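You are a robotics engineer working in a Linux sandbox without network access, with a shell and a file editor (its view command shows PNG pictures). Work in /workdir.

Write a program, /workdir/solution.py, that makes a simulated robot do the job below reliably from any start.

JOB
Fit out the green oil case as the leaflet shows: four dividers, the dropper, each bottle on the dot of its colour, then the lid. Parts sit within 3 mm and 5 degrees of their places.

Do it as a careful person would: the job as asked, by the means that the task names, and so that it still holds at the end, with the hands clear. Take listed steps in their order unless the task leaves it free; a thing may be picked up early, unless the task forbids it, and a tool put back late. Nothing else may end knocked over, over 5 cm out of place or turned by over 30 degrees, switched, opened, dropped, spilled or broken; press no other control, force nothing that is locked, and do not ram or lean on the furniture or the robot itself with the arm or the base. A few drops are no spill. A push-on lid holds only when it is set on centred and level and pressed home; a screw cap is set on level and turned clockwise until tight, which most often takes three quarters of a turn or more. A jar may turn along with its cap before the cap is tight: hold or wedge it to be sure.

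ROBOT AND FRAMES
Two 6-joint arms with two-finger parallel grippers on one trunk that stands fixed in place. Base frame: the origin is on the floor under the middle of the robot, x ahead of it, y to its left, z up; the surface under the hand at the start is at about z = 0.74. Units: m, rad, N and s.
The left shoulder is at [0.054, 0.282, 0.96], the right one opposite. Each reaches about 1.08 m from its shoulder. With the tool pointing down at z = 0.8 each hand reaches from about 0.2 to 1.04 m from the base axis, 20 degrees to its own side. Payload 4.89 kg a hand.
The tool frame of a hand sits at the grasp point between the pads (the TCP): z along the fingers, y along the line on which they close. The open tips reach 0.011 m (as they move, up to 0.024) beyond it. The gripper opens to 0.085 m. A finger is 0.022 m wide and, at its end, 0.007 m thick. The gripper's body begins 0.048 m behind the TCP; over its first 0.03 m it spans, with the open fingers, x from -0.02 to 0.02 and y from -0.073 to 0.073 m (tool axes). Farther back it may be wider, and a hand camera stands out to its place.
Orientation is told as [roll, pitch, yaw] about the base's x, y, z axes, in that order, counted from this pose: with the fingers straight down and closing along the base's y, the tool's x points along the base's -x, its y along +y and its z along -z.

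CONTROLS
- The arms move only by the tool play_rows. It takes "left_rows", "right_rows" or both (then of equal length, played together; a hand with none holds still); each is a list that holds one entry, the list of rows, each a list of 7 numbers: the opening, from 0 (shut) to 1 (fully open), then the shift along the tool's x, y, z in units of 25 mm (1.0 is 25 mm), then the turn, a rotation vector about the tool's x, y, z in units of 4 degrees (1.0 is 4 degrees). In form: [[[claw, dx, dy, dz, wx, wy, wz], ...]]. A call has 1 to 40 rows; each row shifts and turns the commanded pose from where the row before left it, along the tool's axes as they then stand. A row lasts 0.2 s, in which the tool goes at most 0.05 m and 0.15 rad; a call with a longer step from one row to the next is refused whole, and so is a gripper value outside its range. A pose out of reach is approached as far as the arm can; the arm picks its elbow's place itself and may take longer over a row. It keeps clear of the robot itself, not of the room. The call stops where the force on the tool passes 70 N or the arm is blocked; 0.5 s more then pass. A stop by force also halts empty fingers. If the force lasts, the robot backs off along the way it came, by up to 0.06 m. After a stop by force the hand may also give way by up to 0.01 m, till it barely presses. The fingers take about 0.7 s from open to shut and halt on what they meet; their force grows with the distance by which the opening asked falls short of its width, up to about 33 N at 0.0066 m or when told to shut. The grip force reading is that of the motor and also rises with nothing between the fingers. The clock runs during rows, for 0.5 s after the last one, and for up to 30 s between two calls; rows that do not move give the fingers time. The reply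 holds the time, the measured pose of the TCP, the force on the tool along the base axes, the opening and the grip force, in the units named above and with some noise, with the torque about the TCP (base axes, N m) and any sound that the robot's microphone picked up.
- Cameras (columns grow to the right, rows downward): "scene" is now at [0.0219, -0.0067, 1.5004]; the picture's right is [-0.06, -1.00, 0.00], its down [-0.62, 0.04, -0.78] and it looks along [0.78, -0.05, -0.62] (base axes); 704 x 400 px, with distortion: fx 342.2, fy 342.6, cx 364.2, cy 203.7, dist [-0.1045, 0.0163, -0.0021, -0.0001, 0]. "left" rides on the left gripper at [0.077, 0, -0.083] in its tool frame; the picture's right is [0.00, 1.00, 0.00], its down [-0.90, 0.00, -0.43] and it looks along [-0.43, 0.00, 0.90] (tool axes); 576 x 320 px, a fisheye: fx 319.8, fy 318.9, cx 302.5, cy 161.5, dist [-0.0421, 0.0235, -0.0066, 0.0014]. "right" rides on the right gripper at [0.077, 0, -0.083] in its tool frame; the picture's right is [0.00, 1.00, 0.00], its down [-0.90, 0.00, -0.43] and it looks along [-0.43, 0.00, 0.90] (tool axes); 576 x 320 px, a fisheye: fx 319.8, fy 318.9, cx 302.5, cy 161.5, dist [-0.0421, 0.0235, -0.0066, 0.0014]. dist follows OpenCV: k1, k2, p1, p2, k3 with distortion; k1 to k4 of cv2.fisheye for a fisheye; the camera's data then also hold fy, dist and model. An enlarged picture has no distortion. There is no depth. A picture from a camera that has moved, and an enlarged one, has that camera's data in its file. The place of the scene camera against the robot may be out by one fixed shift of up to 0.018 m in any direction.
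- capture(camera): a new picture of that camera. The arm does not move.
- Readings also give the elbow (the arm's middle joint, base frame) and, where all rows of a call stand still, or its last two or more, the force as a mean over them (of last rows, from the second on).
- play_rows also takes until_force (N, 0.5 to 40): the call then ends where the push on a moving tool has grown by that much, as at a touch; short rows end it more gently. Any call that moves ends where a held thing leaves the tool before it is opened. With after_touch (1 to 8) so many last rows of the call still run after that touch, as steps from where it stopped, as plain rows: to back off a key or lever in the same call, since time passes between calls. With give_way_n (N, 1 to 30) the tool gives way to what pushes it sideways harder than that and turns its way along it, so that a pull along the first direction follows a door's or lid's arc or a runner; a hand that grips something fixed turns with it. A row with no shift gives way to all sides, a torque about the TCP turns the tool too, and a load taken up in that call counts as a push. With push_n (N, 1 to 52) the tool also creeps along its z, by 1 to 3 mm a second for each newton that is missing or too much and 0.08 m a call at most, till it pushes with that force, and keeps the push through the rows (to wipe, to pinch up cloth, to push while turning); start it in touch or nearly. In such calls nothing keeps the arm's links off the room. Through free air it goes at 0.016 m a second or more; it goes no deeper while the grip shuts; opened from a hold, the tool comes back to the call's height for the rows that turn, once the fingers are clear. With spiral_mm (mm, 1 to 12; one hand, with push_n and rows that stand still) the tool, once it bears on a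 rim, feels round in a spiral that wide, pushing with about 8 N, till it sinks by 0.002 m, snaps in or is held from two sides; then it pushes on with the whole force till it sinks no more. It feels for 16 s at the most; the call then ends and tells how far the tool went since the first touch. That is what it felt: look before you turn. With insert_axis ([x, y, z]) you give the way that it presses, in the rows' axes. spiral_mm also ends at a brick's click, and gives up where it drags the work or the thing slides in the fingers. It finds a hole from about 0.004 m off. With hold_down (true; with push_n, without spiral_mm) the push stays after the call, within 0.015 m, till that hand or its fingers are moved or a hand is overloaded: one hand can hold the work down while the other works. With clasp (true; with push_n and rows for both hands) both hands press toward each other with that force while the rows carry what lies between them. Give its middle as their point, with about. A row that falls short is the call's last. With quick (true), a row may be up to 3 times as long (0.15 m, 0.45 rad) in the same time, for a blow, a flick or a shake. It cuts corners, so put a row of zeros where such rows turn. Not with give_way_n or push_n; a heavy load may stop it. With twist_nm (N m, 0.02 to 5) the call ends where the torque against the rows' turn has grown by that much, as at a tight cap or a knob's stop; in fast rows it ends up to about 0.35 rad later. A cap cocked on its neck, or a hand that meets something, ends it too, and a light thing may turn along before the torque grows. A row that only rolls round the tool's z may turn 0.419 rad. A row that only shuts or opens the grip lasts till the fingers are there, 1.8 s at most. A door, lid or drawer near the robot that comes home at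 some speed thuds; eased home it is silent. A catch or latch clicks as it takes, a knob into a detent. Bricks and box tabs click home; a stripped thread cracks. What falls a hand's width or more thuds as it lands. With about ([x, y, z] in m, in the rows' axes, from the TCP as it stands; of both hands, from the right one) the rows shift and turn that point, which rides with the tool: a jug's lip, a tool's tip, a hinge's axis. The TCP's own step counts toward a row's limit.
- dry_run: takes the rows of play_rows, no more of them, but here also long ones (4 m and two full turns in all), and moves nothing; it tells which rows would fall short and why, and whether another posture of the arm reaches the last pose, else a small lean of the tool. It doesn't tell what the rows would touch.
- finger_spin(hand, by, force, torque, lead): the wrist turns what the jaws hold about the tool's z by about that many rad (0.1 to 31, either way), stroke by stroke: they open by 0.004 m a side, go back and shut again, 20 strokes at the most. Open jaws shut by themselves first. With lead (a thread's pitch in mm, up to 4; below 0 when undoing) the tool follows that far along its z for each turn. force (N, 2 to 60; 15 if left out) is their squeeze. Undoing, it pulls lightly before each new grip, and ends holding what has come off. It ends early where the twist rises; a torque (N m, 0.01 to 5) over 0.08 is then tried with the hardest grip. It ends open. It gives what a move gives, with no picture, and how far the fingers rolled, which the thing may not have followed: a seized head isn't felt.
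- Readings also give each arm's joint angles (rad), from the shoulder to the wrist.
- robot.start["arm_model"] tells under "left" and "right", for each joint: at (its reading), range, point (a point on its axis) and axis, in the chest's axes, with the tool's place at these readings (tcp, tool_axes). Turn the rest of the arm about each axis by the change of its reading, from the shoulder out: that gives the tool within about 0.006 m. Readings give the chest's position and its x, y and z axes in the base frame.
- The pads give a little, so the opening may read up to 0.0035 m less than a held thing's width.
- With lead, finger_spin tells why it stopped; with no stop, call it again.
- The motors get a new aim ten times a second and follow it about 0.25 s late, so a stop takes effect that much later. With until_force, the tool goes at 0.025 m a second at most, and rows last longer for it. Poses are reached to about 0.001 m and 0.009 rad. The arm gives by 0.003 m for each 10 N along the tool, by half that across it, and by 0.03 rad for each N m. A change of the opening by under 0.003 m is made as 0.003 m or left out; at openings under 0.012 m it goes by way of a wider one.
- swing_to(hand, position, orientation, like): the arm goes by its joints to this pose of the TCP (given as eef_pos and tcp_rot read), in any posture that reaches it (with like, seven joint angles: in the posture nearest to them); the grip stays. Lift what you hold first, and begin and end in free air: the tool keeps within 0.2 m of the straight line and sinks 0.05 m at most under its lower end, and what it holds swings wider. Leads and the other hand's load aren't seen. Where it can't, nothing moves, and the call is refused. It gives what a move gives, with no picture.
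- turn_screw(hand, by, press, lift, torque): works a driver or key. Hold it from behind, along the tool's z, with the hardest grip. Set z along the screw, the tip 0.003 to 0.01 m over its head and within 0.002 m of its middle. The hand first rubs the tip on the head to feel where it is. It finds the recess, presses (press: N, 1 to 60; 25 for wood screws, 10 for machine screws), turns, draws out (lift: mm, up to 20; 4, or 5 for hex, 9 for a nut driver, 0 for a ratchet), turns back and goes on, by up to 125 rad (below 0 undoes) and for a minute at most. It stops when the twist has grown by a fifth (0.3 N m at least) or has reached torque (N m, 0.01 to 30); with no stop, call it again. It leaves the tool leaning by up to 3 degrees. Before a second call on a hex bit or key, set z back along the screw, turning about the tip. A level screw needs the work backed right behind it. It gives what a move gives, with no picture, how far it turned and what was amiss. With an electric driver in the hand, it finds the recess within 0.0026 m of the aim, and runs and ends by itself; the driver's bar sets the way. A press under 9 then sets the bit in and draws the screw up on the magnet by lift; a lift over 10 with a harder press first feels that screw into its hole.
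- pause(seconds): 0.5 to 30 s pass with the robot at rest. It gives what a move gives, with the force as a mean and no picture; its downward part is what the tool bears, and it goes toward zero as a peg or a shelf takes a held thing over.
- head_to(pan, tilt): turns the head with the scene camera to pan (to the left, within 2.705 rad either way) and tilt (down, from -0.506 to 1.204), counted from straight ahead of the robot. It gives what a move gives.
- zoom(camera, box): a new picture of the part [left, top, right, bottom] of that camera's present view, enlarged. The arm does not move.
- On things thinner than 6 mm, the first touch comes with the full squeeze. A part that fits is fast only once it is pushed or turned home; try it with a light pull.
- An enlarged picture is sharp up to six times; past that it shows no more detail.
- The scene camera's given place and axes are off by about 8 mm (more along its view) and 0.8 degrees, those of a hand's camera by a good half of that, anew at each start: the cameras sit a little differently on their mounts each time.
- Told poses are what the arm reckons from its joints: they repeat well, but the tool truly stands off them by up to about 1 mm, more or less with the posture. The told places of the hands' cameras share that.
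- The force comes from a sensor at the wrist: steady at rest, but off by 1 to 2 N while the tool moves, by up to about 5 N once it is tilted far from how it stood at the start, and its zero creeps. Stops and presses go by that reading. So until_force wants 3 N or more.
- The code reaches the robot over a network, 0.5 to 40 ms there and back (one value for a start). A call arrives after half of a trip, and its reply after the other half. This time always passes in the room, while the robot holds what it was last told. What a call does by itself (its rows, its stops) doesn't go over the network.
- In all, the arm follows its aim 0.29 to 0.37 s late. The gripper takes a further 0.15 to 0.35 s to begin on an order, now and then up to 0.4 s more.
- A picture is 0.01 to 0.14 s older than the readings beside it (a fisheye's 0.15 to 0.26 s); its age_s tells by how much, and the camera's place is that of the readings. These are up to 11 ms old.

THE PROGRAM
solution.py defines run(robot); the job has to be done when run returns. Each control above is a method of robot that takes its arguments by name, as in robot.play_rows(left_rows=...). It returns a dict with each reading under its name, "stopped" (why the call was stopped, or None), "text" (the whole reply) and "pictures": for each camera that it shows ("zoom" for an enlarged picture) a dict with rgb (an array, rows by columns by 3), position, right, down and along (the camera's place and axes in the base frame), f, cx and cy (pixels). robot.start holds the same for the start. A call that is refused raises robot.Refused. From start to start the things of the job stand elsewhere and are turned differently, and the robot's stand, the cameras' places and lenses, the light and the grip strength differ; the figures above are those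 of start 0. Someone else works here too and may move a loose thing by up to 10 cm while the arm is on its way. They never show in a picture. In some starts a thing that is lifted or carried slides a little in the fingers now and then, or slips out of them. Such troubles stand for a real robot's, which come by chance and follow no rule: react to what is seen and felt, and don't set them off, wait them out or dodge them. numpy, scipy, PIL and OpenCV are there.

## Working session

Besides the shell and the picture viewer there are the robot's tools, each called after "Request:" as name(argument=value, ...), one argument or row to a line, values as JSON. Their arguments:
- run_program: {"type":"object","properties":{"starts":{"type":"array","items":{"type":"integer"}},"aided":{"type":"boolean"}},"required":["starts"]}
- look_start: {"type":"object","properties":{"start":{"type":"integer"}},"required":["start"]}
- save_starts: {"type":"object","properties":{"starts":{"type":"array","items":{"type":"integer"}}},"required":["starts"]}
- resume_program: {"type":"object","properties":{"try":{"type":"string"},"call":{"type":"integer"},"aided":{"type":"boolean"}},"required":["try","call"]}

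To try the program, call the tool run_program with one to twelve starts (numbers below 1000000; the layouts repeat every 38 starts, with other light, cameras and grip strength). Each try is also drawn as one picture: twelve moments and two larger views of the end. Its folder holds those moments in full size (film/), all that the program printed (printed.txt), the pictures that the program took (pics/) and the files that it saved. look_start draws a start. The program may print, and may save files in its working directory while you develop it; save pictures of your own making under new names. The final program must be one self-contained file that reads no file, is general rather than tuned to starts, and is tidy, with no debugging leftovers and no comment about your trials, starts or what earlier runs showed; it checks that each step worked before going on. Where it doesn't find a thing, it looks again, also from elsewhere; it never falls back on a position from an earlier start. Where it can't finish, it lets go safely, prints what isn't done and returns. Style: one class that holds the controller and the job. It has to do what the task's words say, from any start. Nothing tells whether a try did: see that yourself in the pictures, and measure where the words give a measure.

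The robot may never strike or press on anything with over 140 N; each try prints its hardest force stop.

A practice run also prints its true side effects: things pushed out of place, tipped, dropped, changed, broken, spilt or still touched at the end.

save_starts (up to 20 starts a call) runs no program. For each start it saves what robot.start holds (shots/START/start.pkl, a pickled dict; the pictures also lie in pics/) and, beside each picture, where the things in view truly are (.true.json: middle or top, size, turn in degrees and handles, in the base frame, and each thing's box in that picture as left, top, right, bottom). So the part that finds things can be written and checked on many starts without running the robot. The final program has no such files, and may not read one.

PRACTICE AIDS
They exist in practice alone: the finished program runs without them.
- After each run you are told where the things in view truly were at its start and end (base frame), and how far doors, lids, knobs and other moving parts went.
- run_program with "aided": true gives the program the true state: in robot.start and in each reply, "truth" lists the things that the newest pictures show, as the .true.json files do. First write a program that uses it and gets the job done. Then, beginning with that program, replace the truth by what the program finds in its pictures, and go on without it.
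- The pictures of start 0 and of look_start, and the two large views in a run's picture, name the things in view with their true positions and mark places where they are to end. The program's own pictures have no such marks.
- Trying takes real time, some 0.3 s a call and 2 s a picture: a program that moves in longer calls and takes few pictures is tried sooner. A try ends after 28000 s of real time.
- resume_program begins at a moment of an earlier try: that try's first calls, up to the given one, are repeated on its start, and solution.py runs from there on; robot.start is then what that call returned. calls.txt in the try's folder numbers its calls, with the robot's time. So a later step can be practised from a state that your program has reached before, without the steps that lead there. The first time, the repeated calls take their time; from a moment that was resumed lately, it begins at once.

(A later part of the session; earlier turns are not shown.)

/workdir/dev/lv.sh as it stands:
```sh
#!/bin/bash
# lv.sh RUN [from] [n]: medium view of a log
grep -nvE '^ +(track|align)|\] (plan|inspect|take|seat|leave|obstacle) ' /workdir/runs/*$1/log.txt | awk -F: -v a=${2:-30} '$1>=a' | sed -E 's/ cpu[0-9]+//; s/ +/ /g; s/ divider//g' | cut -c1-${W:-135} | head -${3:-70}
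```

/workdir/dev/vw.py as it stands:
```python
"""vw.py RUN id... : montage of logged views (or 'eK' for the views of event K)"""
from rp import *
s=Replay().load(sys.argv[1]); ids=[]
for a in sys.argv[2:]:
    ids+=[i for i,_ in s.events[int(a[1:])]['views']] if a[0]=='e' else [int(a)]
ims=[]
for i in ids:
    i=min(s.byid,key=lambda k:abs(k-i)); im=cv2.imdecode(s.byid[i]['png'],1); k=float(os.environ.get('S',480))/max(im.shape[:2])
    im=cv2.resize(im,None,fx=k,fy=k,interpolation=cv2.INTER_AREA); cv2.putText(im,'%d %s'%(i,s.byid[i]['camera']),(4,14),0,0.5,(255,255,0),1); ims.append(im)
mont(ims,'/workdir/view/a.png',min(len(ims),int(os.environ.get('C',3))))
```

Request:
run_program(
  starts=[12,15,20,24,27,31,34,37],
  aided=true,
)

```text
start 12: the program ran to its end; ended at 1568 s after 781 calls; force stops 0; side effects: none; picture: runs/023_start12/film.png
truly, at the start (base frame, m): oil case middle [0.856, -0.094, 0.764], turned -71.0 degrees; pale divider middle [0.731, 0.153, 0.763], turned -89.0 degrees; dark divider middle [0.785, 0.154, 0.763], turned -89.0 degrees; pale divider middle [0.704, 0.152, 0.763], turned -89.0 degrees; dark divider middle [0.758, 0.153, 0.763], turned -89.0 degrees; glass dropper middle [0.823, -0.407, 0.764], turned -176.0 degrees; lavender bottle middle [0.995, -0.473, 0.752], turned -92.0 degrees; eucalyptus bottle middle [0.694, -0.485, 0.777], turned 157.0 degrees; tea tree bottle middle [0.977, -0.286, 0.768], turned 117.0 degrees; peppermint bottle middle [0.587, -0.315, 0.77], turned -135.0 degrees; lemon bottle middle [0.991, -0.359, 0.753], turned -87.0 degrees; mandarin bottle middle [0.909, -0.471, 0.777], turned 150.0 degrees; clove bottle middle [0.637, -0.315, 0.77], turned 179.0 degrees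; geranium bottle middle [0.902, -0.204, 0.752], turned 180.0 degrees; frankincense bottle middle [0.998, -0.427, 0.752], turned -90.0 degrees; oil case lid middle [0.932, 0.236, 0.779], turned -92.0 degrees
truly, at the end (base frame, m): oil case middle [0.589, -0.052, 0.764], turned -70.0 degrees; pale divider middle [0.566, -0.048, 0.761], turned -70.0 degrees; dark divider middle [0.579, -0.024, 0.761], turned 21.0 degrees; pale divider middle [0.604, -0.034, 0.761], turned 111.0 degrees; dark divider middle [0.591, -0.058, 0.761], turned 20.0 degrees; glass dropper middle [0.61, -0.106, 0.786], turned -69.0 degrees; eucalyptus bottle middle [0.622, -0.027, 0.776], turned -137.0 degrees; peppermint bottle middle [0.572, -0.007, 0.776], turned -129.0 degrees; mandarin bottle middle [0.598, -0.075, 0.776], turned 142.0 degrees; clove bottle middle [0.534, -0.021, 0.776], turned -89.0 degrees; oil case lid middle [0.589, -0.053, 0.802], turned -70.0 degrees
The case is fitted out and closed.

start 15: the program ran to its end; ended at 1335 s after 711 calls; force stops 0; side effects: none; picture: runs/023_start15/film.png
truly, at the start (base frame, m): oil case middle [0.727, -0.057, 0.764], turned 48.0 degrees; pale divider middle [0.719, 0.217, 0.763], turned -90.0 degrees; dark divider middle [0.773, 0.216, 0.763], turned -90.0 degrees; pale divider middle [0.692, 0.217, 0.763], turned -90.0 degrees; dark divider middle [0.746, 0.217, 0.763], turned -90.0 degrees; glass dropper middle [0.773, -0.29, 0.756], turned 178.0 degrees; lavender bottle middle [0.921, -0.147, 0.752], turned -179.0 degrees; eucalyptus bottle middle [0.672, -0.319, 0.77], turned 2.0 degrees; tea tree bottle middle [0.971, -0.256, 0.768], turned -98.0 degrees; peppermint bottle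 middle [0.701, -0.219, 0.777], turned -40.0 degrees; lemon bottle middle [0.908, -0.41, 0.777], turned -38.0 degrees; mandarin bottle middle [0.852, -0.229, 0.777], turned -96.0 degrees; clove bottle middle [0.637, -0.243, 0.77], turned 92.0 degrees; geranium bottle middle [0.959, -0.437, 0.77], turned 133.0 degrees; frankincense bottle middle [0.991, -0.343, 0.752], turned 93.0 degrees; oil case lid middle [0.906, 0.288, 0.779], turned 115.0 degrees
truly, at the end (base frame, m): oil case middle [0.606, -0.026, 0.764], turned 48.0 degrees; pale divider middle [0.613, -0.049, 0.761], turned -132.0 degrees; dark divider middle [0.585, -0.049, 0.761], turned 138.0 degrees; pale divider middle [0.583, -0.022, 0.761], turned 48.0 degrees; dark divider middle [0.61, -0.022, 0.761], turned -42.0 degrees; glass dropper middle [0.644, 0.017, 0.786], turned 48.0 degrees; lavender bottle middle [0.545, -0.036, 0.776], turned -136.0 degrees; eucalyptus bottle middle [0.568, -0.009, 0.776], turned 122.0 degrees; tea tree bottle middle [0.592, 0.019, 0.776], turned -39.0 degrees; peppermint bottle middle [0.574, -0.061, 0.776], turned 83.0 degrees; lemon bottle middle [0.598, -0.035, 0.776], turned -176.0 degrees; mandarin bottle middle [0.621, -0.008, 0.776], turned 135.0 degrees; clove bottle middle [0.604, -0.088, 0.776], turned 85.0 degrees; geranium bottle middle [0.628, -0.062, 0.775], turned -131.0 degrees; frankincense bottle middle [0.651, -0.034, 0.776], turned 138.0 degrees; oil case lid middle [0.606, -0.026, 0.802], turned 48.0 degrees
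The case is fitted out and closed.

start 20: the program ran to its end; ended at 1227 s after 637 calls; force stops 0; side effects: none; picture: runs/023_start20/film.png
truly, at the start (base frame, m): oil case middle [0.794, -0.003, 0.764], turned 132.0 degrees; pale divider middle [0.729, 0.32, 0.763], turned -88.0 degrees; dark divider middle [0.783, 0.322, 0.763], turned -88.0 degrees; pale divider middle [0.702, 0.319, 0.763], turned -88.0 degrees; dark divider middle [0.756, 0.321, 0.763], turned -88.0 degrees; glass dropper middle [0.882, -0.26, 0.764], turned -167.0 degrees; lavender bottle middle [0.769, -0.311, 0.777], turned -139.0 degrees; eucalyptus bottle middle [0.6, -0.265, 0.77], turned 130.0 degrees; tea tree bottle middle [0.972, -0.201, 0.765], turned -21.0 degrees; peppermint bottle middle [0.62, -0.161, 0.77], turned -160.0 degrees; lemon bottle middle [0.935, -0.441, 0.752], turned 176.0 degrees; mandarin bottle middle [0.995, -0.315, 0.752], turned 88.0 degrees; clove bottle middle [0.572, -0.149, 0.77], turned 165.0 degrees; geranium bottle middle [0.769, -0.252, 0.777], turned 146.0 degrees; frankincense bottle middle [0.781, -0.435, 0.752], turned -178.0 degrees; oil case lid middle [0.957, 0.381, 0.779], turned -130.0 degrees
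truly, at the end (base frame, m): oil case middle [0.638, -0.007, 0.764], turned 136.0 degrees; pale divider middle [0.661, -0.001, 0.761], turned -44.0 degrees; dark divider middle [0.66, -0.028, 0.761], turned -134.0 degrees; pale divider middle [0.633, -0.03, 0.761], turned -44.0 degrees; dark divider middle [0.633, -0.003, 0.761], turned -134.0 degrees; glass dropper middle [0.597, 0.033, 0.786], turned 136.0 degrees; lavender bottle middle [0.646, -0.069, 0.776], turned -133.0 degrees; eucalyptus bottle middle [0.619, -0.044, 0.776], turned 106.0 degrees; tea tree bottle middle [0.593, -0.019, 0.775], turned 50.0 degrees; peppermint bottle middle [0.674, -0.041, 0.776], turned -178.0 degrees; lemon bottle middle [0.646, -0.016, 0.776], turned 77.0 degrees; mandarin bottle middle [0.622, 0.009, 0.776], turned 124.0 degrees; clove bottle middle [0.701, -0.012, 0.776], turned 152.0 degrees; geranium bottle middle [0.674, 0.013, 0.776], turned 13.0 degrees; frankincense bottle middle [0.649, 0.038, 0.776], turned 51.0 degrees; oil case lid middle [0.638, -0.007, 0.802], turned 136.0 degrees
The case is fitted out and closed.

start 24: the program ran to its end; ended at 1198 s after 630 calls; force stops 0; side effects: none; picture: runs/023_start24/film.png
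truly, at the start (base frame, m): oil case middle [0.863, 0.068, 0.764], turned 112.0 degrees; pale divider middle [0.773, 0.348, 0.763], turned -95.0 degrees; dark divider middle [0.826, 0.344, 0.763], turned -95.0 degrees; pale divider middle [0.746, 0.35, 0.763], turned -95.0 degrees; dark divider middle [0.8, 0.346, 0.763], turned -95.0 degrees; glass dropper middle [0.878, -0.463, 0.748], turned 117.0 degrees; lavender bottle middle [0.865, -0.305, 0.777], turned -115.0 degrees; eucalyptus bottle middle [0.738, -0.365, 0.777], turned -83.0 degrees; tea tree bottle middle [0.814, -0.156, 0.777], turned -102.0 degrees; peppermint bottle middle [0.686, -0.151, 0.752], turned 94.0 degrees; lemon bottle middle [1.035, -0.291, 0.752], turned 89.0 degrees; mandarin bottle middle [1.019, -0.162, 0.768], turned 83.0 degrees; clove bottle middle [0.691, -0.2, 0.77], turned -95.0 degrees; geranium bottle middle [0.992, -0.241, 0.777], turned 174.0 degrees; frankincense bottle middle [1.01, -0.37, 0.77], turned -83.0 degrees; oil case lid middle [0.94, 0.387, 0.78], turned 65.0 degrees
truly, at the end (base frame, m): oil case middle [0.624, 0.002, 0.764], turned 109.0 degrees; pale divider middle [0.647, -0.002, 0.761], turned 109.0 degrees; dark divider middle [0.634, -0.026, 0.761], turned 19.0 degrees; pale divider middle [0.609, -0.015, 0.761], turned 109.0 degrees; dark divider middle [0.622, 0.008, 0.761], turned 19.0 degrees; glass dropper middle [0.605, 0.057, 0.786], turned 109.0 degrees; lavender bottle middle [0.602, -0.056, 0.776], turned -41.0 degrees; eucalyptus bottle middle [0.59, -0.022, 0.776], turned 4.0 degrees; tea tree bottle middle [0.579, 0.012, 0.776], turned -40.0 degrees; peppermint bottle middle [0.64, -0.044, 0.775], turned 30.0 degrees; lemon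 bottle middle [0.628, -0.008, 0.775], turned -80.0 degrees; mandarin bottle middle [0.615, 0.025, 0.776], turned -137.0 degrees; clove bottle middle [0.678, -0.03, 0.775], turned -132.0 degrees; geranium bottle middle [0.666, 0.003, 0.775], turned -55.0 degrees; frankincense bottle middle [0.655, 0.039, 0.776], turned -26.0 degrees; oil case lid middle [0.624, 0.003, 0.802], turned 109.0 degrees
The case is fitted out and closed.

start 27: the program ran to its end; ended at 1319 s after 684 calls; force stops 0; side effects: none; picture: runs/023_start27/film.png
truly, at the start (base frame, m): oil case middle [0.812, 0.08, 0.764], turned 21.0 degrees; pale divider middle [0.72, 0.421, 0.763], turned -89.0 degrees; dark divider middle [0.774, 0.422, 0.763], turned -89.0 degrees; pale divider middle [0.693, 0.42, 0.763], turned -89.0 degrees; dark divider middle [0.747, 0.421, 0.763], turned -89.0 degrees; glass dropper middle [0.9, -0.275, 0.756], turned 1.0 degrees; lavender bottle middle [0.84, -0.242, 0.777], turned 82.0 degrees; eucalyptus bottle middle [0.731, -0.027, 0.752], turned 1.0 degrees; tea tree bottle middle [0.77, -0.109, 0.777], turned 58.0 degrees; peppermint bottle middle [0.729, -0.283, 0.777], turned 163.0 degrees; lemon bottle middle [0.972, -0.066, 0.766], turned -133.0 degrees; mandarin bottle middle [0.896, -0.02, 0.752], turned -5.0 degrees; clove bottle middle [0.618, -0.165, 0.77], turned -47.0 degrees; geranium bottle middle [0.943, -0.197, 0.777], turned -125.0 degrees; frankincense bottle middle [0.847, -0.291, 0.777], turned -125.0 degrees; oil case lid middle [0.895, 0.486, 0.78], turned 177.0 degrees
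truly, at the end (base frame, m): oil case middle [0.6, 0.044, 0.764], turned 21.0 degrees; pale divider middle [0.596, 0.021, 0.761], turned -159.0 degrees; dark divider middle [0.572, 0.033, 0.761], turned 111.0 degrees; pale divider middle [0.582, 0.058, 0.761], turned 21.0 degrees; dark divider middle [0.606, 0.047, 0.761], turned -69.0 degrees; glass dropper middle [0.654, 0.065, 0.786], turned 21.0 degrees; lavender bottle middle [0.542, 0.064, 0.776], turned 111.0 degrees; eucalyptus bottle middle [0.575, 0.076, 0.776], turned -147.0 degrees; tea tree bottle middle [0.608, 0.09, 0.776], turned 23.0 degrees; peppermint bottle middle [0.555, 0.027, 0.776], turned 5.0 degrees; lemon bottle middle [0.589, 0.041, 0.776], turned -121.0 degrees; mandarin bottle middle [0.623, 0.053, 0.776], turned -115.0 degrees; clove bottle middle [0.569, -0.01, 0.776], turned -161.0 degrees; geranium bottle middle [0.604, 0.004, 0.776], turned -90.0 degrees; frankincense bottle middle [0.636, 0.016, 0.775], turned -61.0 degrees; oil case lid middle [0.599, 0.044, 0.802], turned -159.0 degrees
The case is fitted out and closed.

start 31: the program ran to its end; ended at 1519 s after 945 calls; force stops 0; side effects: none; picture: runs/023_start31/film.png
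truly, at the start (base frame, m): oil case middle [0.825, -0.067, 0.764], turned 69.0 degrees; pale divider middle [0.733, 0.181, 0.763], turned -88.0 degrees; dark divider middle [0.787, 0.183, 0.763], turned -88.0 degrees; pale divider middle [0.706, 0.181, 0.763], turned -88.0 degrees; dark divider middle [0.76, 0.182, 0.763], turned -88.0 degrees; glass dropper middle [0.952, -0.449, 0.756], turned 122.0 degrees; lavender bottle middle [0.769, -0.295, 0.777], turned 149.0 degrees; eucalyptus bottle middle [0.694, -0.237, 0.77], turned 71.0 degrees; tea tree bottle middle [0.855, -0.277, 0.777], turned -108.0 degrees; peppermint bottle middle [0.671, -0.362, 0.77], turned -137.0 degrees; lemon bottle middle [0.931, -0.484, 0.777], turned -104.0 degrees; mandarin bottle middle [0.973, -0.262, 0.767], turned 132.0 degrees; clove bottle middle [0.622, -0.357, 0.77], turned 67.0 degrees; geranium bottle middle [0.85, -0.345, 0.777], turned -71.0 degrees; frankincense bottle middle [0.779, -0.363, 0.777], turned -22.0 degrees; oil case lid middle [0.953, 0.229, 0.78], turned 179.0 degrees
truly, at the end (base frame, m): oil case middle [0.581, -0.036, 0.764], turned 73.0 degrees; pale divider middle [0.597, -0.053, 0.761], turned -107.0 degrees; dark divider middle [0.572, -0.065, 0.761], turned -17.0 degrees; pale divider middle [0.558, -0.042, 0.761], turned -107.0 degrees; dark divider middle [0.583, -0.031, 0.761], turned -17.0 degrees; glass dropper middle [0.599, 0.018, 0.786], turned 73.0 degrees; lavender bottle middle [0.529, -0.071, 0.776], turned -168.0 degrees; eucalyptus bottle middle [0.54, -0.034, 0.776], turned 101.0 degrees; tea tree bottle middle [0.587, -0.275, 0.753], turned 89.0 degrees; peppermint bottle middle [0.671, -0.362, 0.77], turned -137.0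 degrees; lemon bottle middle [0.546, 0.004, 0.775], turned 129.0 degrees; mandarin bottle middle [0.973, -0.262, 0.767], turned 132.0 degrees; clove bottle middle [0.622, -0.357, 0.77], turned 67.0 degrees; geranium bottle middle [0.85, -0.345, 0.777], turned -71.0 degrees; frankincense bottle middle [0.779, -0.363, 0.777], turned -22.0 degrees; oil case lid middle [0.953, 0.229, 0.78], turned 179.0 degrees
Not in place: teal bottle, orange bottle, yellow bottle, green bottle, white bottle, pink bottle, red bottle, lid. Last trouble: the fingers did not get hold of the teal bottle.

start 34: the program ran to its end; ended at 1274 s after 698 calls; force stops 0; side effects: none; picture: runs/023_start34/film.png
truly, at the start (base frame, m): oil case middle [0.842, -0.046, 0.764], turned 37.0 degrees; pale divider middle [0.785, 0.256, 0.763], turned -86.0 degrees; dark divider middle [0.839, 0.259, 0.763], turned -86.0 degrees; pale divider middle [0.758, 0.254, 0.763], turned -86.0 degrees; dark divider middle [0.812, 0.257, 0.763], turned -86.0 degrees; glass dropper middle [0.886, -0.397, 0.756], turned 154.0 degrees; lavender bottle middle [0.86, -0.185, 0.77], turned -134.0 degrees; eucalyptus bottle middle [0.746, -0.333, 0.777], turned 131.0 degrees; tea tree bottle middle [1.022, -0.237, 0.766], turned -131.0 degrees; peppermint bottle middle [0.677, -0.239, 0.77], turned -5.0 degrees; lemon bottle middle [1.04, -0.375, 0.753], turned -90.0 degrees; mandarin bottle middle [0.865, -0.235, 0.777], turned -100.0 degrees; clove bottle middle [0.654, -0.347, 0.77], turned 10.0 degrees; geranium bottle middle [0.959, -0.422, 0.777], turned 16.0 degrees; frankincense bottle middle [0.865, -0.295, 0.777], turned -81.0 degrees; oil case lid middle [0.995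, 0.344, 0.779], turned 70.0 degrees
truly, at the end (base frame, m): oil case middle [0.638, 0.002, 0.764], turned 30.0 degrees; pale divider middle [0.637, -0.021, 0.761], turned -150.0 degrees; dark divider middle [0.611, -0.012, 0.761], turned 120.0 degrees; pale divider middle [0.617, 0.014, 0.761], turned 30.0 degrees; dark divider middle [0.643, 0.006, 0.761], turned -60.0 degrees; glass dropper middle [0.687, 0.031, 0.786], turned 30.0 degrees; lavender bottle middle [0.577, 0.013, 0.776], turned -150.0 degrees; eucalyptus bottle middle [0.608, 0.031, 0.776], turned 164.0 degrees; peppermint bottle middle [0.595, -0.022, 0.776], turned -29.0 degrees; lemon bottle middle [0.628, -0.003, 0.776], turned 84.0 degrees; mandarin bottle middle [0.66, 0.014, 0.776], turned -31.0 degrees; clove bottle middle [0.616, -0.056, 0.776], turned 15.0 degrees; geranium bottle middle [0.648, -0.038, 0.776], turned 87.0 degrees; frankincense bottle middle [0.678, -0.02, 0.776], turned -135.0 degrees; oil case lid middle [0.638, 0.003, 0.802], turned 30.0 degrees
The case is fitted out and closed.

start 37: the program ran to its end; ended at 1725 s after 863 calls; force stops 0; side effects: none; picture: runs/023_start37/film.png
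truly, at the start (base frame, m): oil case middle [0.784, 0.075, 0.764], turned -170.0 degrees; pale divider middle [0.728, 0.363, 0.763], turned -92.0 degrees; dark divider middle [0.782, 0.362, 0.763], turned -92.0 degrees; pale divider middle [0.701, 0.364, 0.763], turned -92.0 degrees; dark divider middle [0.755, 0.363, 0.763], turned -92.0 degrees; glass dropper middle [0.802, -0.337, 0.756], turned -173.0 degrees; lavender bottle middle [0.772, -0.187, 0.777], turned -2.0 degrees; eucalyptus bottle middle [0.655, -0.323, 0.77], turned -154.0 degrees; tea tree bottle middle [0.942, -0.275, 0.777], turned -59.0 degrees; peppermint bottle middle [0.632, -0.142, 0.752], turned -90.0 degrees; lemon bottle middle [0.978, -0.133, 0.769], turned -14.0 degrees; mandarin bottle middle [0.927, -0.385, 0.752], turned 2.0 degrees; clove bottle middle [0.763, -0.39, 0.753], turned -5.0 degrees; geranium bottle middle [0.8, -0.085, 0.77], turned -45.0 degrees; frankincense bottle middle [0.85, -0.161, 0.777], turned 157.0 degrees; oil case lid middle [0.919, 0.393, 0.78], turned 10.0 degrees
truly, at the end (base frame, m): oil case middle [0.608, 0.019, 0.764], turned -160.0 degrees; pale divider middle [0.612, 0.042, 0.761], turned -160.0 degrees; dark divider middle [0.636, 0.029, 0.761], turned -70.0 degrees; pale divider middle [0.626, 0.004, 0.761], turned 20.0 degrees; dark divider middle [0.602, 0.017, 0.761], turned -70.0 degrees; glass dropper middle [0.554, 0.0, 0.786], turned 20.0 degrees; lavender bottle middle [0.666, -0.002, 0.775], turned -12.0 degrees; eucalyptus bottle middle [0.633, -0.014, 0.776], turned -131.0 degrees; tea tree bottle middle [0.599, -0.026, 0.776], turned -126.0 degrees; peppermint bottle middle [0.653, 0.034, 0.776], turned -40.0 degrees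; mandarin bottle middle [0.585, 0.01, 0.776], turned 95.0 degrees; clove bottle middle [0.639, 0.072, 0.775], turned -78.0 degrees; geranium bottle middle [0.606, 0.06, 0.775], turned 33.0 degrees; frankincense bottle middle [0.572, 0.047, 0.775], turned 149.0 degrees; oil case lid middle [0.608, 0.019, 0.802], turned 20.0 degrees; folded blue t-shirt middle [0.615, -0.659, 0.771], turned -89.0 degrees
The case is fitted out and closed.
```

```bash
cd /workdir; for s in 12 15 20 24 27 31 34 37; do echo "$s drops $(grep -c DROP runs/023_start$s/log.txt) troubles $(grep -c TROUBLE runs/023_start$s/log.txt) $(grep TRUE runs/023_start$s/log.txt | cut -c1-150)"; done; grep -nE "DROP|TROUBLE|NOT SEATED| push |put_down|STOP|obstacle" runs/023_start31/log.txt | sed -E 's/ cpu[0-9]+//; s/ +/ /g' | cut -c1-130 | head -50
```

```text
12 drops 7 troubles 9 TRUE pa0.3 pa0.4 da0.4 da0.3 dr1.4 te1.1 bl0.5 pu1.4 or0.9 ye1.1 gr0.6 wh0.9 pi0.7 re1.1 li1.0
15 drops 8 troubles 9 TRUE pa0.5 pa0.7 da0.5 da1.2 dr0.5 te0.5 bl0.9 pu1.4 or1.1 ye0.1 gr0.7 wh1.2 pi1.1 re0.6 li0.0
20 drops 7 troubles 8 TRUE pa0.4 pa0.5 da0.7 da0.4 dr0.3 te1.0 bl0.2 pu1.3 or1.4 ye0.9 gr1.6 wh0.7 pi0.6 re0.8 li0.0
24 drops 5 troubles 6 TRUE pa0.9 pa0.9 da0.3 da0.4 dr0.8 te0.7 bl0.4 pu0.5 or1.2 ye1.7 gr1.2 wh1.6 pi1.2 re1.2 li1.0
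27 drops 6 troubles 10 TRUE pa0.5 pa0.0 da0.9 da0.2 dr0.6 te0.1 bl1.2 pu1.2 or0.7 ye1.3 gr0.3 wh1.4 pi1.9 re0.8 li1.0
31 drops 3 troubles 44 TRUE pa0.5 pa0.5 da0.8 da0.4 dr1.5 te277.1(-250.8 -115.6 -23.0) bl1.9 pu0.8 or458.6(-125.5 -440.9 -9.0) ye60.4(40.0 45.2 -1.0) gr298.9(-237.4 -181.4 -
34 drops 5 troubles 7 TRUE pa0.9 pa0.7 da1.0 da1.4 dr0.8 te0.9 bl0.5 pu0.7 or1.2 ye1.1 gr1.4 wh1.0 pi0.8 re0.8 li1.0
37 drops 10 troubles 14 TRUE pa0.3 pa0.4 da0.4 da0.3 dr0.6 te0.8 bl0.5 pu1.3 or0.9 ye1.1 gr1.4 wh1.7 pi1.3 re1.5 li0.0
69: DROP pale divider 0.35
70: TROUBLE 110 the pale divider slipped out of the fingers
107: DROP dark divider 0.65
108: TROUBLE 157 the dark divider slipped out of the fingers
158: [231 t435] obstacle dropper 
169: DROP yellow bottle 1.0
170: TROUBLE 247 the yellow bottle slipped out of the fingers
207: TROUBLE 291 the teal bottle came to a stop 52 mm above its seat
214: TROUBLE 299 the teal bottle came to a stop 41 mm above its seat
222: TROUBLE 308 the teal bottle came to a stop 58 mm above its seat
223:[308 t559] put_down right
241: TROUBLE 332 the teal bottle came to a stop 58 mm above its seat
248: TROUBLE 340 the teal bottle came to a stop 58 mm above its seat
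255: TROUBLE 348 the teal bottle came to a stop 58 mm above its seat
256:[348 t618] put_down right
274: TROUBLE 372 the teal bottle came to a stop 58 mm above its seat
281: TROUBLE 382 the teal bottle came to a stop 58 mm above its seat
288: TROUBLE 391 the teal bottle came to a stop 58 mm above its seat
289:[391 t681] put_down right
312: TROUBLE 422 the teal bottle could not be brought over its place
321: TROUBLE 433 the teal bottle came to a stop 54 mm above its seat
329: TROUBLE 441 the teal bottle came to a stop 54 mm above its seat
330:[441 t745] put_down right
369: TROUBLE 486 the purple bottle came to a stop 29 mm above its seat
377: check #593 purple bottle NOT SEATED s0.53 c0.79 n256 off (-3.1 0.4 -0.1) 0.7deg at(0.529 -0.067 0.776) err(-1.1 0.3 0.9) tilt
384: check #603 purple bottle NOT SEATED s0.73 c0.87 n358 off (3.8 -0.3 -0.0) 0.5deg at(0.530 -0.067 0.776) err(-0.2 0.1 0.9) tilt
401: check #626 purple bottle NOT SEATED s0.41 c0.79 n305 off (2.4 2.3 0.0) 0.9deg at(0.527 -0.067 0.776) err(-0.0 5.7 -0.0) !! ti
404: check #628 purple bottle NOT SEATED s0.71 c0.86 n323 off (-3.8 0.8 0.1) 0.4deg at(0.527 -0.074 0.776) err(-0.4 -0.7 0.2) tilt
421: check #647 purple bottle NOT SEATED s0.78 c0.89 n280 off (-4.0 0.3 -0.2) 0.5deg at(0.528 -0.071 0.776) err(-1.2 0.3 -0.1) til
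440: TROUBLE 586 the teal bottle came to a stop 58 mm above its seat
447: TROUBLE 594 the teal bottle came to a stop 58 mm above its seat
454: TROUBLE 603 the teal bottle came to a stop 58 mm above its seat
455:[603 t997] put_down right
473: TROUBLE 626 the teal bottle came to a stop 58 mm above its seat
480: TROUBLE 634 the teal bottle came to a stop 58 mm above its seat
487: TROUBLE 642 the teal bottle came to a stop 58 mm above its seat
488:[642 t1056] put_down right
506: TROUBLE 668 the teal bottle came to a stop 58 mm above its seat
513: TROUBLE 676 the teal bottle came to a stop 58 mm above its seat
520: TROUBLE 684 the teal bottle came to a stop 58 mm above its seat
521:[684 t1119] put_down right
539: TROUBLE 708 the teal bottle came to a stop 58 mm above its seat
546: TROUBLE 715 the teal bottle came to a stop 58 mm above its seat
553: TROUBLE 723 the teal bottle came to a stop 57 mm above its seat
554:[723 t1178] put_down right
572: TROUBLE 748 the teal bottle came to a stop 58 mm above its seat
579: TROUBLE 755 the teal bottle came to a stop 57 mm above its seat
586: TROUBLE 763 the teal bottle came to a stop 57 mm above its seat
587:[763 t1236] put_down right
605: TROUBLE 788 the teal bottle came to a stop 57 mm above its seat
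```

```bash
cd /workdir; W=150 dev/lv.sh 023_start31 150 38; sed -n 354,405p runs/023_start31/log.txt | grep -vE "align|plan |inspect" | sed -E 's/ cpu[0-9]+//; s/ +/ /g' | cut -c1-150 | head -40
```

```text
151: check #318 dark SEATED s0.87 c1.00 n301 off (-0.2 0.2 0.0) 0.2deg at(0.579 -0.056 0.761) err(-0.2 -1.2 -0.0) tilt 0.1/0 dyaw 0.5
152:[226 t423] install dropper
154: search dropper #319 ok s0.77 c0.99 n339 at(0.952 -0.448 0.756) err(-0.4 0.9 0.0) tilt 0.5/45
161: search yellow bottle #328 ok s0.88 c0.90 n384 at(0.931 -0.483 0.776) err(-0.1 0.8 -0.7) tilt 0.1/0
164: move cost 6 to(0.588 -0.225 0.769) tilt 0
166: way right cost 4+30 open 38 lean -0 w 20 q (-13 64 40 -0 0 5)
169: DROP yellow bottle 1.0
170: TROUBLE 247 the yellow bottle slipped out of the fingers
171:[247 t468] install dropper
173: search dropper #336 ok s0.72 c1.00 n346 at(0.952 -0.448 0.755) err(-0.2 0.9 -0.6) tilt 0.4/45
176: move cost 101 seat
178: way right cost 81+34 open 23 lean 75 w 16 q (-15 64 48 -5 16 -45)
183: held #346 s0.80 c0.91 n192 slip (0.0 -0.7 0.0) (-0.4 0.2 0.2) at(0.609 0.025 0.867) err(-1.8 0.8 0.3) tilt 0.4/52
185: touch 0.1 (0.4 0.0 1.5)
187: check #348 dropper SEATED s0.85 c1.00 n167 off (-0.1 -0.6 0.0) 0.4deg at(0.610 0.027 0.786) err(-1.1 0.6 -0.1) tilt 0.2/45
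188:[271 t506] install teal bottle
190: search teal bottle #353 ok s0.85 c0.88 n408 at(0.854 -0.277 0.777) err(-0.8 0.5 0.5) tilt 0.3/0
196: move cost 8 seat
198: way right cost 0+30 open 38 lean -0 w 20 q (1 52 62 -0 0 -1)
203: held #368 s0.87 c0.90 n375 slip (-0.1 -0.4 0.1) (-0.7 -0.1 1.0) at(0.560 0.009 0.856) err(-0.7 0.4 0.0) tilt 0.7/1
204: touch 7.7 (0.7 0.2 1.2)
206: touch 51.7 (0.5 -0.4 0.0)
207: TROUBLE 291 the teal bottle came to a stop 52 mm above its seat
210: held #374 s0.89 c0.90 n368 slip (-1.0 0.2 0.2) (-0.1 -1.5 -0.3) at(0.560 0.010 0.856) err(-1.2 0.5 -0.1) tilt 1.8/2
211: touch 4.7 (0.1 -0.1 -0.2)
213: touch 41.2 (0.7 0.4 1.1)
214: TROUBLE 299 the teal bottle came to a stop 41 mm above its seat
218: held #382 s0.90 c0.91 n370 slip (-0.1 -0.1 0.3) (-0.1 0.0 -0.6) at(0.556 0.011 0.855) err(-0.1 0.3 -1.0) tilt 0.3/0
219: touch 13.1 (0.2 0.0 1.0)
221: touch 57.7 (0.9 0.1 1.5)
222: TROUBLE 308 the teal bottle came to a stop 58 mm above its seat
223:[308 t559] put_down right
225: touch -0.7 (0.7 0.0 0.9)
226:[312 t569] install teal bottle
228: search teal bottle #385 ok s0.84 c0.91 n412 at(0.586 -0.225 0.770) err(-0.0 0.1 -0.5) tilt 0.2/0
230: move cost 17 seat
232: way right cost 6+30 open 38 lean -15 w 20 q (6 24 124 -15 2 -7)
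237: held #400 s0.88 c0.91 n374 slip (-0.2 0.0 0.3) (-0.5 -0.1 0.3) at(0.553 0.010 0.856) err(-1.1 0.6 -0.2) tilt 0.7/1
 search purple bottle #559 ok s0.78 c0.80 n405 at(0.769 -0.294 0.776) err(-0.2 0.7 -0.7) tilt 0.3/0
 track tray #564 ok s0.82 c1.00 n420 at(0.815 -0.344 0.739)
 track white bottle #565 ok s0.76 c0.94 n413 at(0.779 -0.362 0.777) err(-0.3 0.6 -0.3) tilt 0.3/0
 track pink bottle #566 ok s0.89 c0.79 n356 at(0.849 -0.344 0.777) err(-0.5 0.8 0.1) tilt 0.5/0
 move cost 8 seat
 [471 t797] take purple bottle 
 way right cost 0+30 open 38 lean -0 w 20 q (-1 42 83 -0 0 1)
 track purple bottle #567 ok s0.83 c0.89 n200 at(0.769 -0.294 0.776) err(-0.3 0.6 -0.5) tilt 0.3/0
 [478 t811] seat right 
 track case #568 ok s0.52 c0.55 n423 at(0.582 -0.029 0.764) err(1.5 6.6 -0.1) !! tilt 0.1/0 dyaw 0.3
 held #574 s0.55 c0.78 n369 slip (0.1 -0.2 -0.7) (-0.7 0.4 0.0) at(0.531 -0.064 0.856) err(-0.5 0.2 -0.7) tilt 0.8/0
 touch 28.9 (0.4 -0.9 1.1)
 TROUBLE 486 the purple bottle came to a stop 29 mm above its seat
 [486 t823] seat right 
 track case #580 BAD s0.51 c0.53 n426 at(0.582 -0.029 0.764) err(1.3 6.8 -0.1) !! tilt 0.2/0 dyaw 0.4
 track case #581 ok s0.77 c0.97 n647 at(0.582 -0.029 0.764) err(1.4 6.6 -0.1) !! tilt 0.1/0 dyaw 0.3
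 held #585 s0.57 c0.77 n366 slip (-0.1 0.2 -0.1) (0.0 -0.2 -1.5) at(0.530 -0.064 0.856) err(-1.0 -0.1 -0.4) tilt 0.4/0
 touch -0.8 (0.6 0.1 0.9)
 track case #592 ok s0.66 c0.84 n1112 at(0.582 -0.029 0.764) err(1.2 6.6 -0.1) !! tilt 0.2/0 dyaw 0.3
 check #593 purple bottle NOT SEATED s0.53 c0.79 n256 off (-3.1 0.4 -0.1) 0.7deg at(0.529 -0.067 0.776) err(-1.1 0.3 0.9) tilt 0.5/0
 [497 t836] audit right
 track case #594 BAD s0.45 c0.51 n1550 at(0.582 -0.029 0.764) err(1.3 6.8 -0.0) !! tilt 0.1/0 dyaw 0.4
 search case #597 ok s0.76 c0.75 n1563 at(0.580 -0.036 0.764) err(-0.7 0.1 -0.1) tilt 0.1/0 dyaw 0.4
 track purple bottle #601 ok s0.76 c0.91 n356 at(0.529 -0.066 0.776) err(-0.7 0.5 0.5) tilt 0.3/0
 track case #602 ok s0.75 c0.86 n1553 at(0.580 -0.036 0.764) err(-0.5 0.2 -0.1) tilt 0.1/0 dyaw 0.4
 check #603 purple bottle NOT SEATED s0.73 c0.87 n358 off (3.8 -0.3 -0.0) 0.5deg at(0.530 -0.067 0.776) err(-0.2 0.1 0.9) tilt 0.4/0
[509 t857] install purple bottle
 search purple bottle #608 ok s0.77 c0.96 n339 at(0.529 -0.066 0.775) err(-0.5 0.6 -0.4) tilt 0.5/0
 track case #611 ok s0.77 c0.81 n843 at(0.581 -0.036 0.764) err(-0.4 0.2 -0.1) tilt 0.0/0 dyaw 0.4
 move cost 16 seat
 [513 t864] take purple bottle 
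 way right cost 9+30 open 38 lean -0 w 20 q (24 28 108 -0 0 -33)
 track purple bottle #612 ok s0.78 c0.94 n196 at(0.529 -0.066 0.775) err(-0.6 0.5 -0.2) tilt 0.4/0
 [522 t880] seat right 
 track case #613 ok s0.76 c0.88 n420 at(0.581 -0.036 0.764) err(-0.5 0.3 -0.1) tilt 0.1/0 dyaw 0.4
 held #620 s0.63 c0.72 n359 slip (-3.8 0.8 1.3) (0.1 0.0 -0.9) at(0.531 -0.067 0.855) err(1.8 3.3 -1.5) !! tilt 0.3/1
 touch -2.1 (0.7 -0.5 1.1)
 track case #625 ok s0.59 c0.85 n1076 at(0.581 -0.036 0.764) err(-0.3 0.1 -0.1) tilt 0.1/0 dyaw 0.2
 check #626 purple bottle NOT SEATED s0.41 c0.79 n305 off (2.4 2.3 0.0) 0.9deg at(0.527 -0.067 0.776) err(-0.0 5.7 -0.0) !! tilt 0.8/0
 [534 t896] audit right
```

```bash
cd /workdir; for s in 12 15 20 24 27 34 37; do echo "== $s"; grep -nE "DROP|TROUBLE|NOT SEATED| push |put_down|STOP|obstacle|hand_over" runs/023_start$s/log.txt | grep -v "slipped out" | sed -E 's/ cpu[0-9]+//; s/ +/ /g; s/ (bottle|divider)//; s/stopped in row.*left the tool.*/natural slip/; s/\[[0-9]+ t[0-9]+\] //; s/ at\(.*//' | cut -c1-90 | tr '\n' '|'; echo; done
```

```text
== 12
52: DROP pale 0.65|68: hand_over right|90: DROP pale 0.0|104: obstacle pale |125: obstacle pale |127: push pale|128: TROUBLE 177 there is no way to take the pale|135: obstacle pale |137: push pale|138: TROUBLE 183 there is no way to take the pale|145: obstacle pale |147: push pale|156: obstacle pale |158: push pale|165: obstacle pale |167: push pale|174: obstacle pale |176: push pale|183: obstacle pale |185: push pale|285: DROP blue 0.65|367: DROP yellow 0.0|414: DROP green 0.35|449: DROP white 0.35|495: DROP pink 0.65|
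== 15
35: TROUBLE 68 the pink is nowhere to be seen|64: DROP pale 0.35|104: DROP pale 1.0|127: hand_over right|167: DROP dark 0.0|185: hand_over left|245: DROP blue 0.35|259: obstacle blue |271: DROP green 0.65|320: DROP orange 1.0|365: DROP yellow 0.35|476: DROP red 1.0|
== 20
52: DROP pale 1.0|68: TROUBLE 105 the fingers did not get hold of the pale|80: hand_over right|102: DROP pale 0.35|120: hand_over left|141: DROP dark 0.0|240: DROP blue 0.0|291: DROP orange 1.0|324: DROP yellow 1.0|393: DROP pink 0.65|
== 24
51: DROP pale 1.0|67: hand_over left|92: DROP pale 0.0|130: DROP dark 1.0|146: hand_over right|189: DROP dropper 0.65|208: TROUBLE 301 the fingers did not get hold of the dropper|435: DROP lid 1.0|
== 27
53: DROP pale 0.35|111: DROP dark 0.0|147: DROP dark 1.0|163: hand_over left|172: TROUBLE 234 the dark came to a stop 33 mm above its seat|179: TROUBLE 243 the dark came to a stop 31 mm above its seat|186: TROUBLE 252 the dark came to a stop 34 mm above its seat|187:put_down right|204: TROUBLE 278 the dark came to a stop 30 mm above its seat|254: DROP teal 1.0|384: DROP green 0.65|454: DROP red 0.65|
== 34
34: TROUBLE 64 the fingers did not get hold of the case|88: DROP pale 0.0|143: DROP dark 1.0|159: TROUBLE 215 the dark turned in the fingers|160:put_down right|263: DROP blue 0.0|333: DROP yellow 0.65|384: DROP white 0.65|445: check #678 teal NOT SEATED s0.68 c0.88 n316 off (0.2 2.9 -0.1) 0.3deg|
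== 37
53: DROP pale 0.65|54: STOP natural slip|71: STOP natural slip|88: hand_over left|130: DROP dark 0.65|147: STOP natural slip|164: hand_over left|185: DROP dark 1.0|216: obstacle dropper |218: push dropper|225: obstacle dropper |271: DROP teal 0.65|337: DROP purple 1.0|371: DROP orange 0.0|388: TROUBLE 532 the fingers did not get hold of the orange|400: TROUBLE 546 the fingers did not get hold of the orange|447: DROP green 0.65|492: DROP white 0.0|544: DROP pink 0.65|608: DROP lid 1.0|
```

```bash
cd /workdir; grep -hE "(search|held|track|check).*!!" runs/023_start{12,15,20,24,27,34,37}/log.txt | sed -E 's/ +/ /g; s/ (bottle|divider)//' | cut -c1-125 | head -40
```

```text
 search case #5 ok s0.75 c0.94 n741 at(0.885 -0.082 0.764) err(29.4 11.6 -0.0) !! tilt 0.3/0 dyaw 0.8
 search case #79 ok s0.81 c0.92 n1788 at(0.885 -0.083 0.764) err(29.1 11.4 -0.0) !! tilt 0.5/0 dyaw 0.9
 track dark #338 ok s0.60 c0.64 n577 e0.38 at(0.752 0.155 0.762) err(-1.5 -14.5 -1.2) !! tilt 4.5/5 dyaw 0.0
 track lid #339 ok s0.52 c0.91 n139 at(0.932 0.238 0.778) err(-1.0 -5.2 -1.2) !! tilt 3.5/4 dyaw 0.2
 track dark #358 ok s0.67 c0.89 n575 e0.50 at(0.752 0.156 0.762) err(-1.7 -13.0 -0.7) !! tilt 5.2/5 dyaw -0.1
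 track dark #373 ok s0.51 c0.86 n512 e0.49 at(0.753 0.155 0.762) err(-3.6 -10.4 -0.9) !! tilt 4.6/5 dyaw -0.3
 track dark #390 ok s0.72 c0.92 n510 e0.48 at(0.756 0.157 0.762) err(-1.0 -8.0 -0.7) !! tilt 4.5/5 dyaw 0.2
 track dark #406 ok s0.69 c0.94 n589 e0.45 at(0.756 0.157 0.762) err(-0.9 -7.5 -0.9) !! tilt 5.0/5 dyaw 0.2
 track lid #423 ok s0.52 c0.94 n141 at(0.936 0.238 0.778) err(-1.4 -3.7 -1.0) !! tilt 3.6/4 dyaw 0.7
 check #570 purple SEATED s0.72 c0.91 n202 off (-1.4 -0.9 -0.3) 0.1deg at(0.606 0.009 0.776) err(-2.7 2.7 -0.3) !! tilt 0.2/0
 check #894 pink SEATED s0.77 c0.98 n153 off (-1.6 -0.9 -0.2) 0.6deg at(0.544 -0.053 0.776) err(-3.3 1.9 -0.3) !! tilt 0.5/0
 search case #10 ok s0.75 c0.86 n769 at(0.701 -0.074 0.764) err(-25.8 -16.6 -0.1) !! tilt 0.2/0 dyaw 0.6
 search case #75 ok s0.74 c0.70 n1792 at(0.701 -0.073 0.764) err(-25.5 -16.3 -0.4) !! tilt 0.6/0 dyaw 0.6
 search pale #298 ok s0.79 c0.72 n298 e1.00 at(0.644 -0.077 0.777) err(39.4 -52.0 7.3) !! tilt 34.6/78 dyaw -18.6
 search pink #822 ok s0.86 c0.85 n225 at(0.966 -0.440 0.770) err(6.7 -2.7 -0.5) !! tilt 0.1/0
 search case #6 ok s0.58 c0.88 n770 at(0.800 0.002 0.764) err(5.5 4.8 -0.0) !! tilt 0.1/0 dyaw 0.2
 search case #78 ok s0.62 c0.85 n2457 at(0.801 0.002 0.764) err(6.6 4.6 0.0) !! tilt 0.2/0 dyaw 0.2
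 search yellow #116 ok s0.75 c0.80 n717 at(0.927 -0.439 0.759) err(-8.0 1.7 6.7) !! tilt 89.5/90
 track case #223 BAD s0.31 c0.77 n2268 at(0.633 -0.003 0.764) err(-2.1 2.7 0.1) !! tilt 0.1/0 dyaw -3.4
 search case #9 ok s0.80 c0.74 n800 at(0.887 0.084 0.764) err(23.7 16.4 0.0) !! tilt 0.2/0 dyaw 0.9
 search case #76 ok s0.83 c0.81 n1796 at(0.886 0.084 0.764) err(23.2 16.2 0.0) !! tilt 0.2/0 dyaw 0.8
 search pale #256 ok s0.90 c1.00 n328 e0.96 at(0.775 0.342 0.767) err(2.9 0.2 -1.7) !! tilt 166.1/7 dyaw 0.1
 track dark #299 ok s0.84 c1.00 n184 e0.92 at(0.799 0.348 0.760) err(-0.4 2.1 -2.5) !! tilt 1.5/0 dyaw 0.4
 track case #345 BAD s0.32 c0.64 n686 at(0.628 0.001 0.764) err(4.2 -0.9 -0.2) !! tilt 0.1/0 dyaw 3.3
 track case #346 BAD s0.38 c0.88 n678 at(0.628 0.001 0.764) err(4.1 -1.3 -0.3) !! tilt 0.1/0 dyaw 2.7
 track green #423 ok s0.64 c0.88 n659 at(0.686 -0.156 0.751) err(0.5 1.6 -2.5) !! tilt 89.9/90
 search case #9 ok s0.74 c0.87 n819 at(0.828 0.085 0.764) err(16.4 4.9 0.1) !! tilt 0.2/0 dyaw -0.9
 search case #77 ok s0.75 c0.86 n2124 at(0.828 0.085 0.764) err(16.3 4.6 0.4) !! tilt 0.5/0 dyaw -0.8
 track lid #246 ok s0.71 c1.00 n283 at(0.898 0.485 0.777) err(1.3 -0.8 -2.6) !! tilt 4.7/4 dyaw 0.4
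 track lid #252 ok s0.69 c1.00 n437 at(0.899 0.485 0.777) err(1.9 -0.9 -2.7) !! tilt 4.2/4 dyaw 0.6
 search dark #262 ok s0.89 c1.00 n388 e0.88 at(0.753 0.426 0.762) err(4.0 -0.3 -1.1) !! tilt 166.5/0 dyaw -0.5
 track lid #282 ok s0.70 c1.00 n415 at(0.899 0.486 0.777) err(2.0 -0.5 -2.8) !! tilt 4.5/4 dyaw 0.4
 track lid #298 ok s0.70 c1.00 n310 at(0.899 0.485 0.778) err(2.1 -0.5 -2.3) !! tilt 4.4/4 dyaw 0.5
 track case #345 BAD s0.36 c0.85 n594 at(0.593 0.043 0.764) err(-6.1 -2.1 -0.1) !! tilt 0.1/0 dyaw -0.4
 track case #346 ok s0.47 c0.70 n583 at(0.592 0.045 0.764) err(-6.9 0.2 -0.0) !! tilt 0.1/0 dyaw -0.5
 track case #353 BAD s0.38 c0.85 n580 at(0.593 0.044 0.764) err(-6.1 -1.5 -0.0) !! tilt 0.1/0 dyaw -0.6
 track case #354 ok s0.53 c0.72 n586 at(0.594 0.042 0.764) err(-5.5 -2.7 -0.0) !! tilt 0.2/0 dyaw -0.6
 track case #361 BAD s0.37 c0.85 n555 at(0.593 0.043 0.764) err(-6.1 -2.1 -0.0) !! tilt 0.2/0 dyaw -0.4
 track case #362 ok s0.53 c0.72 n589 at(0.594 0.042 0.764) err(-5.2 -3.0 -0.0) !! tilt 0.2/0 dyaw -0.6
 held #388 s0.84 c0.99 n415 slip (0.9 0.3 4.8) (0.4 0.1 0.2) at(0.564 0.032 0.836) err(0.1 -0.4 -4.1) !! tilt 0.7/0 dyaw -0.7
```

```bash
cd /workdir; W=140 dev/lv.sh 023_start12 90 12; sed -n '186,200p' runs/023_start12/log.txt | grep -vE "track|align" | cut -c1-130; cd dev; S=330 C=4 ./py vw.py 023_start12 e338 e390 e423 | head
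```

```text
90: DROP pale 0.0
91: TROUBLE 144 the pale slipped out of the fingers
92:[144 t284] install pale
94: [144 t284] find pale
98: search pale #249 ok s0.61 c1.00 n613 e0.90 at(0.750 0.151 0.763) err(0.4 0.4 0.2) tilt 9.2/19 dyaw -0.1
99: search pale #268 ok s0.82 c0.99 n650 e0.90 at(0.749 0.151 0.762) err(-1.5 0.4 -1.2) tilt 18.6/19 dyaw 0.2
107: search dark #275 ok s0.86 c0.96 n507 e0.77 at(0.782 0.154 0.762) err(-1.1 -0.1 -1.3) tilt 0.5/0 dyaw 0.2
112: move cost 80 to(0.588 0.342 0.755) tilt 0
114: way left cost 78+30 open 13 lean -0 w 3 q (-10 49 72 -0 0 78)
118: touch -1.9 (0.3 -0.4 0.8)
119:[171 t343] install pale
121: search pale #290 ok s0.82 c1.00 n866 e0.87 at(0.748 0.151 0.762) err(-1.0 0.5 -1.3) tilt 18.6/19 dyaw 0.1
[240 t533 cpu92] install pale divider
 [240 t533 cpu92] inspect pale divider
   search pale divider #401 ok s0.81 c0.99 n896 e0.88 at(0.744 0.123 0.760) err(-0.5 0.3 -1.1) tilt 35.0/35 dyaw -0.2
 [247 t548 cpu96] plan pale divider
   move cost 297 seat
 [247 t548 cpu96] take pale divider 
   way left cost 209+68 open 16 lean -0 w 10 q (-16 50 72 0 0 72)
 [256 t570 cpu97] seat left 
   held #414 s0.81 c0.98 n426 slip (-0.1 -0.7 -1.9) (0.1 -0.4 -0.1) at(0.565 -0.049 0.843) err(-1.4 -0.0 -1.4) tilt 0.8/1 dyaw 0.5
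```

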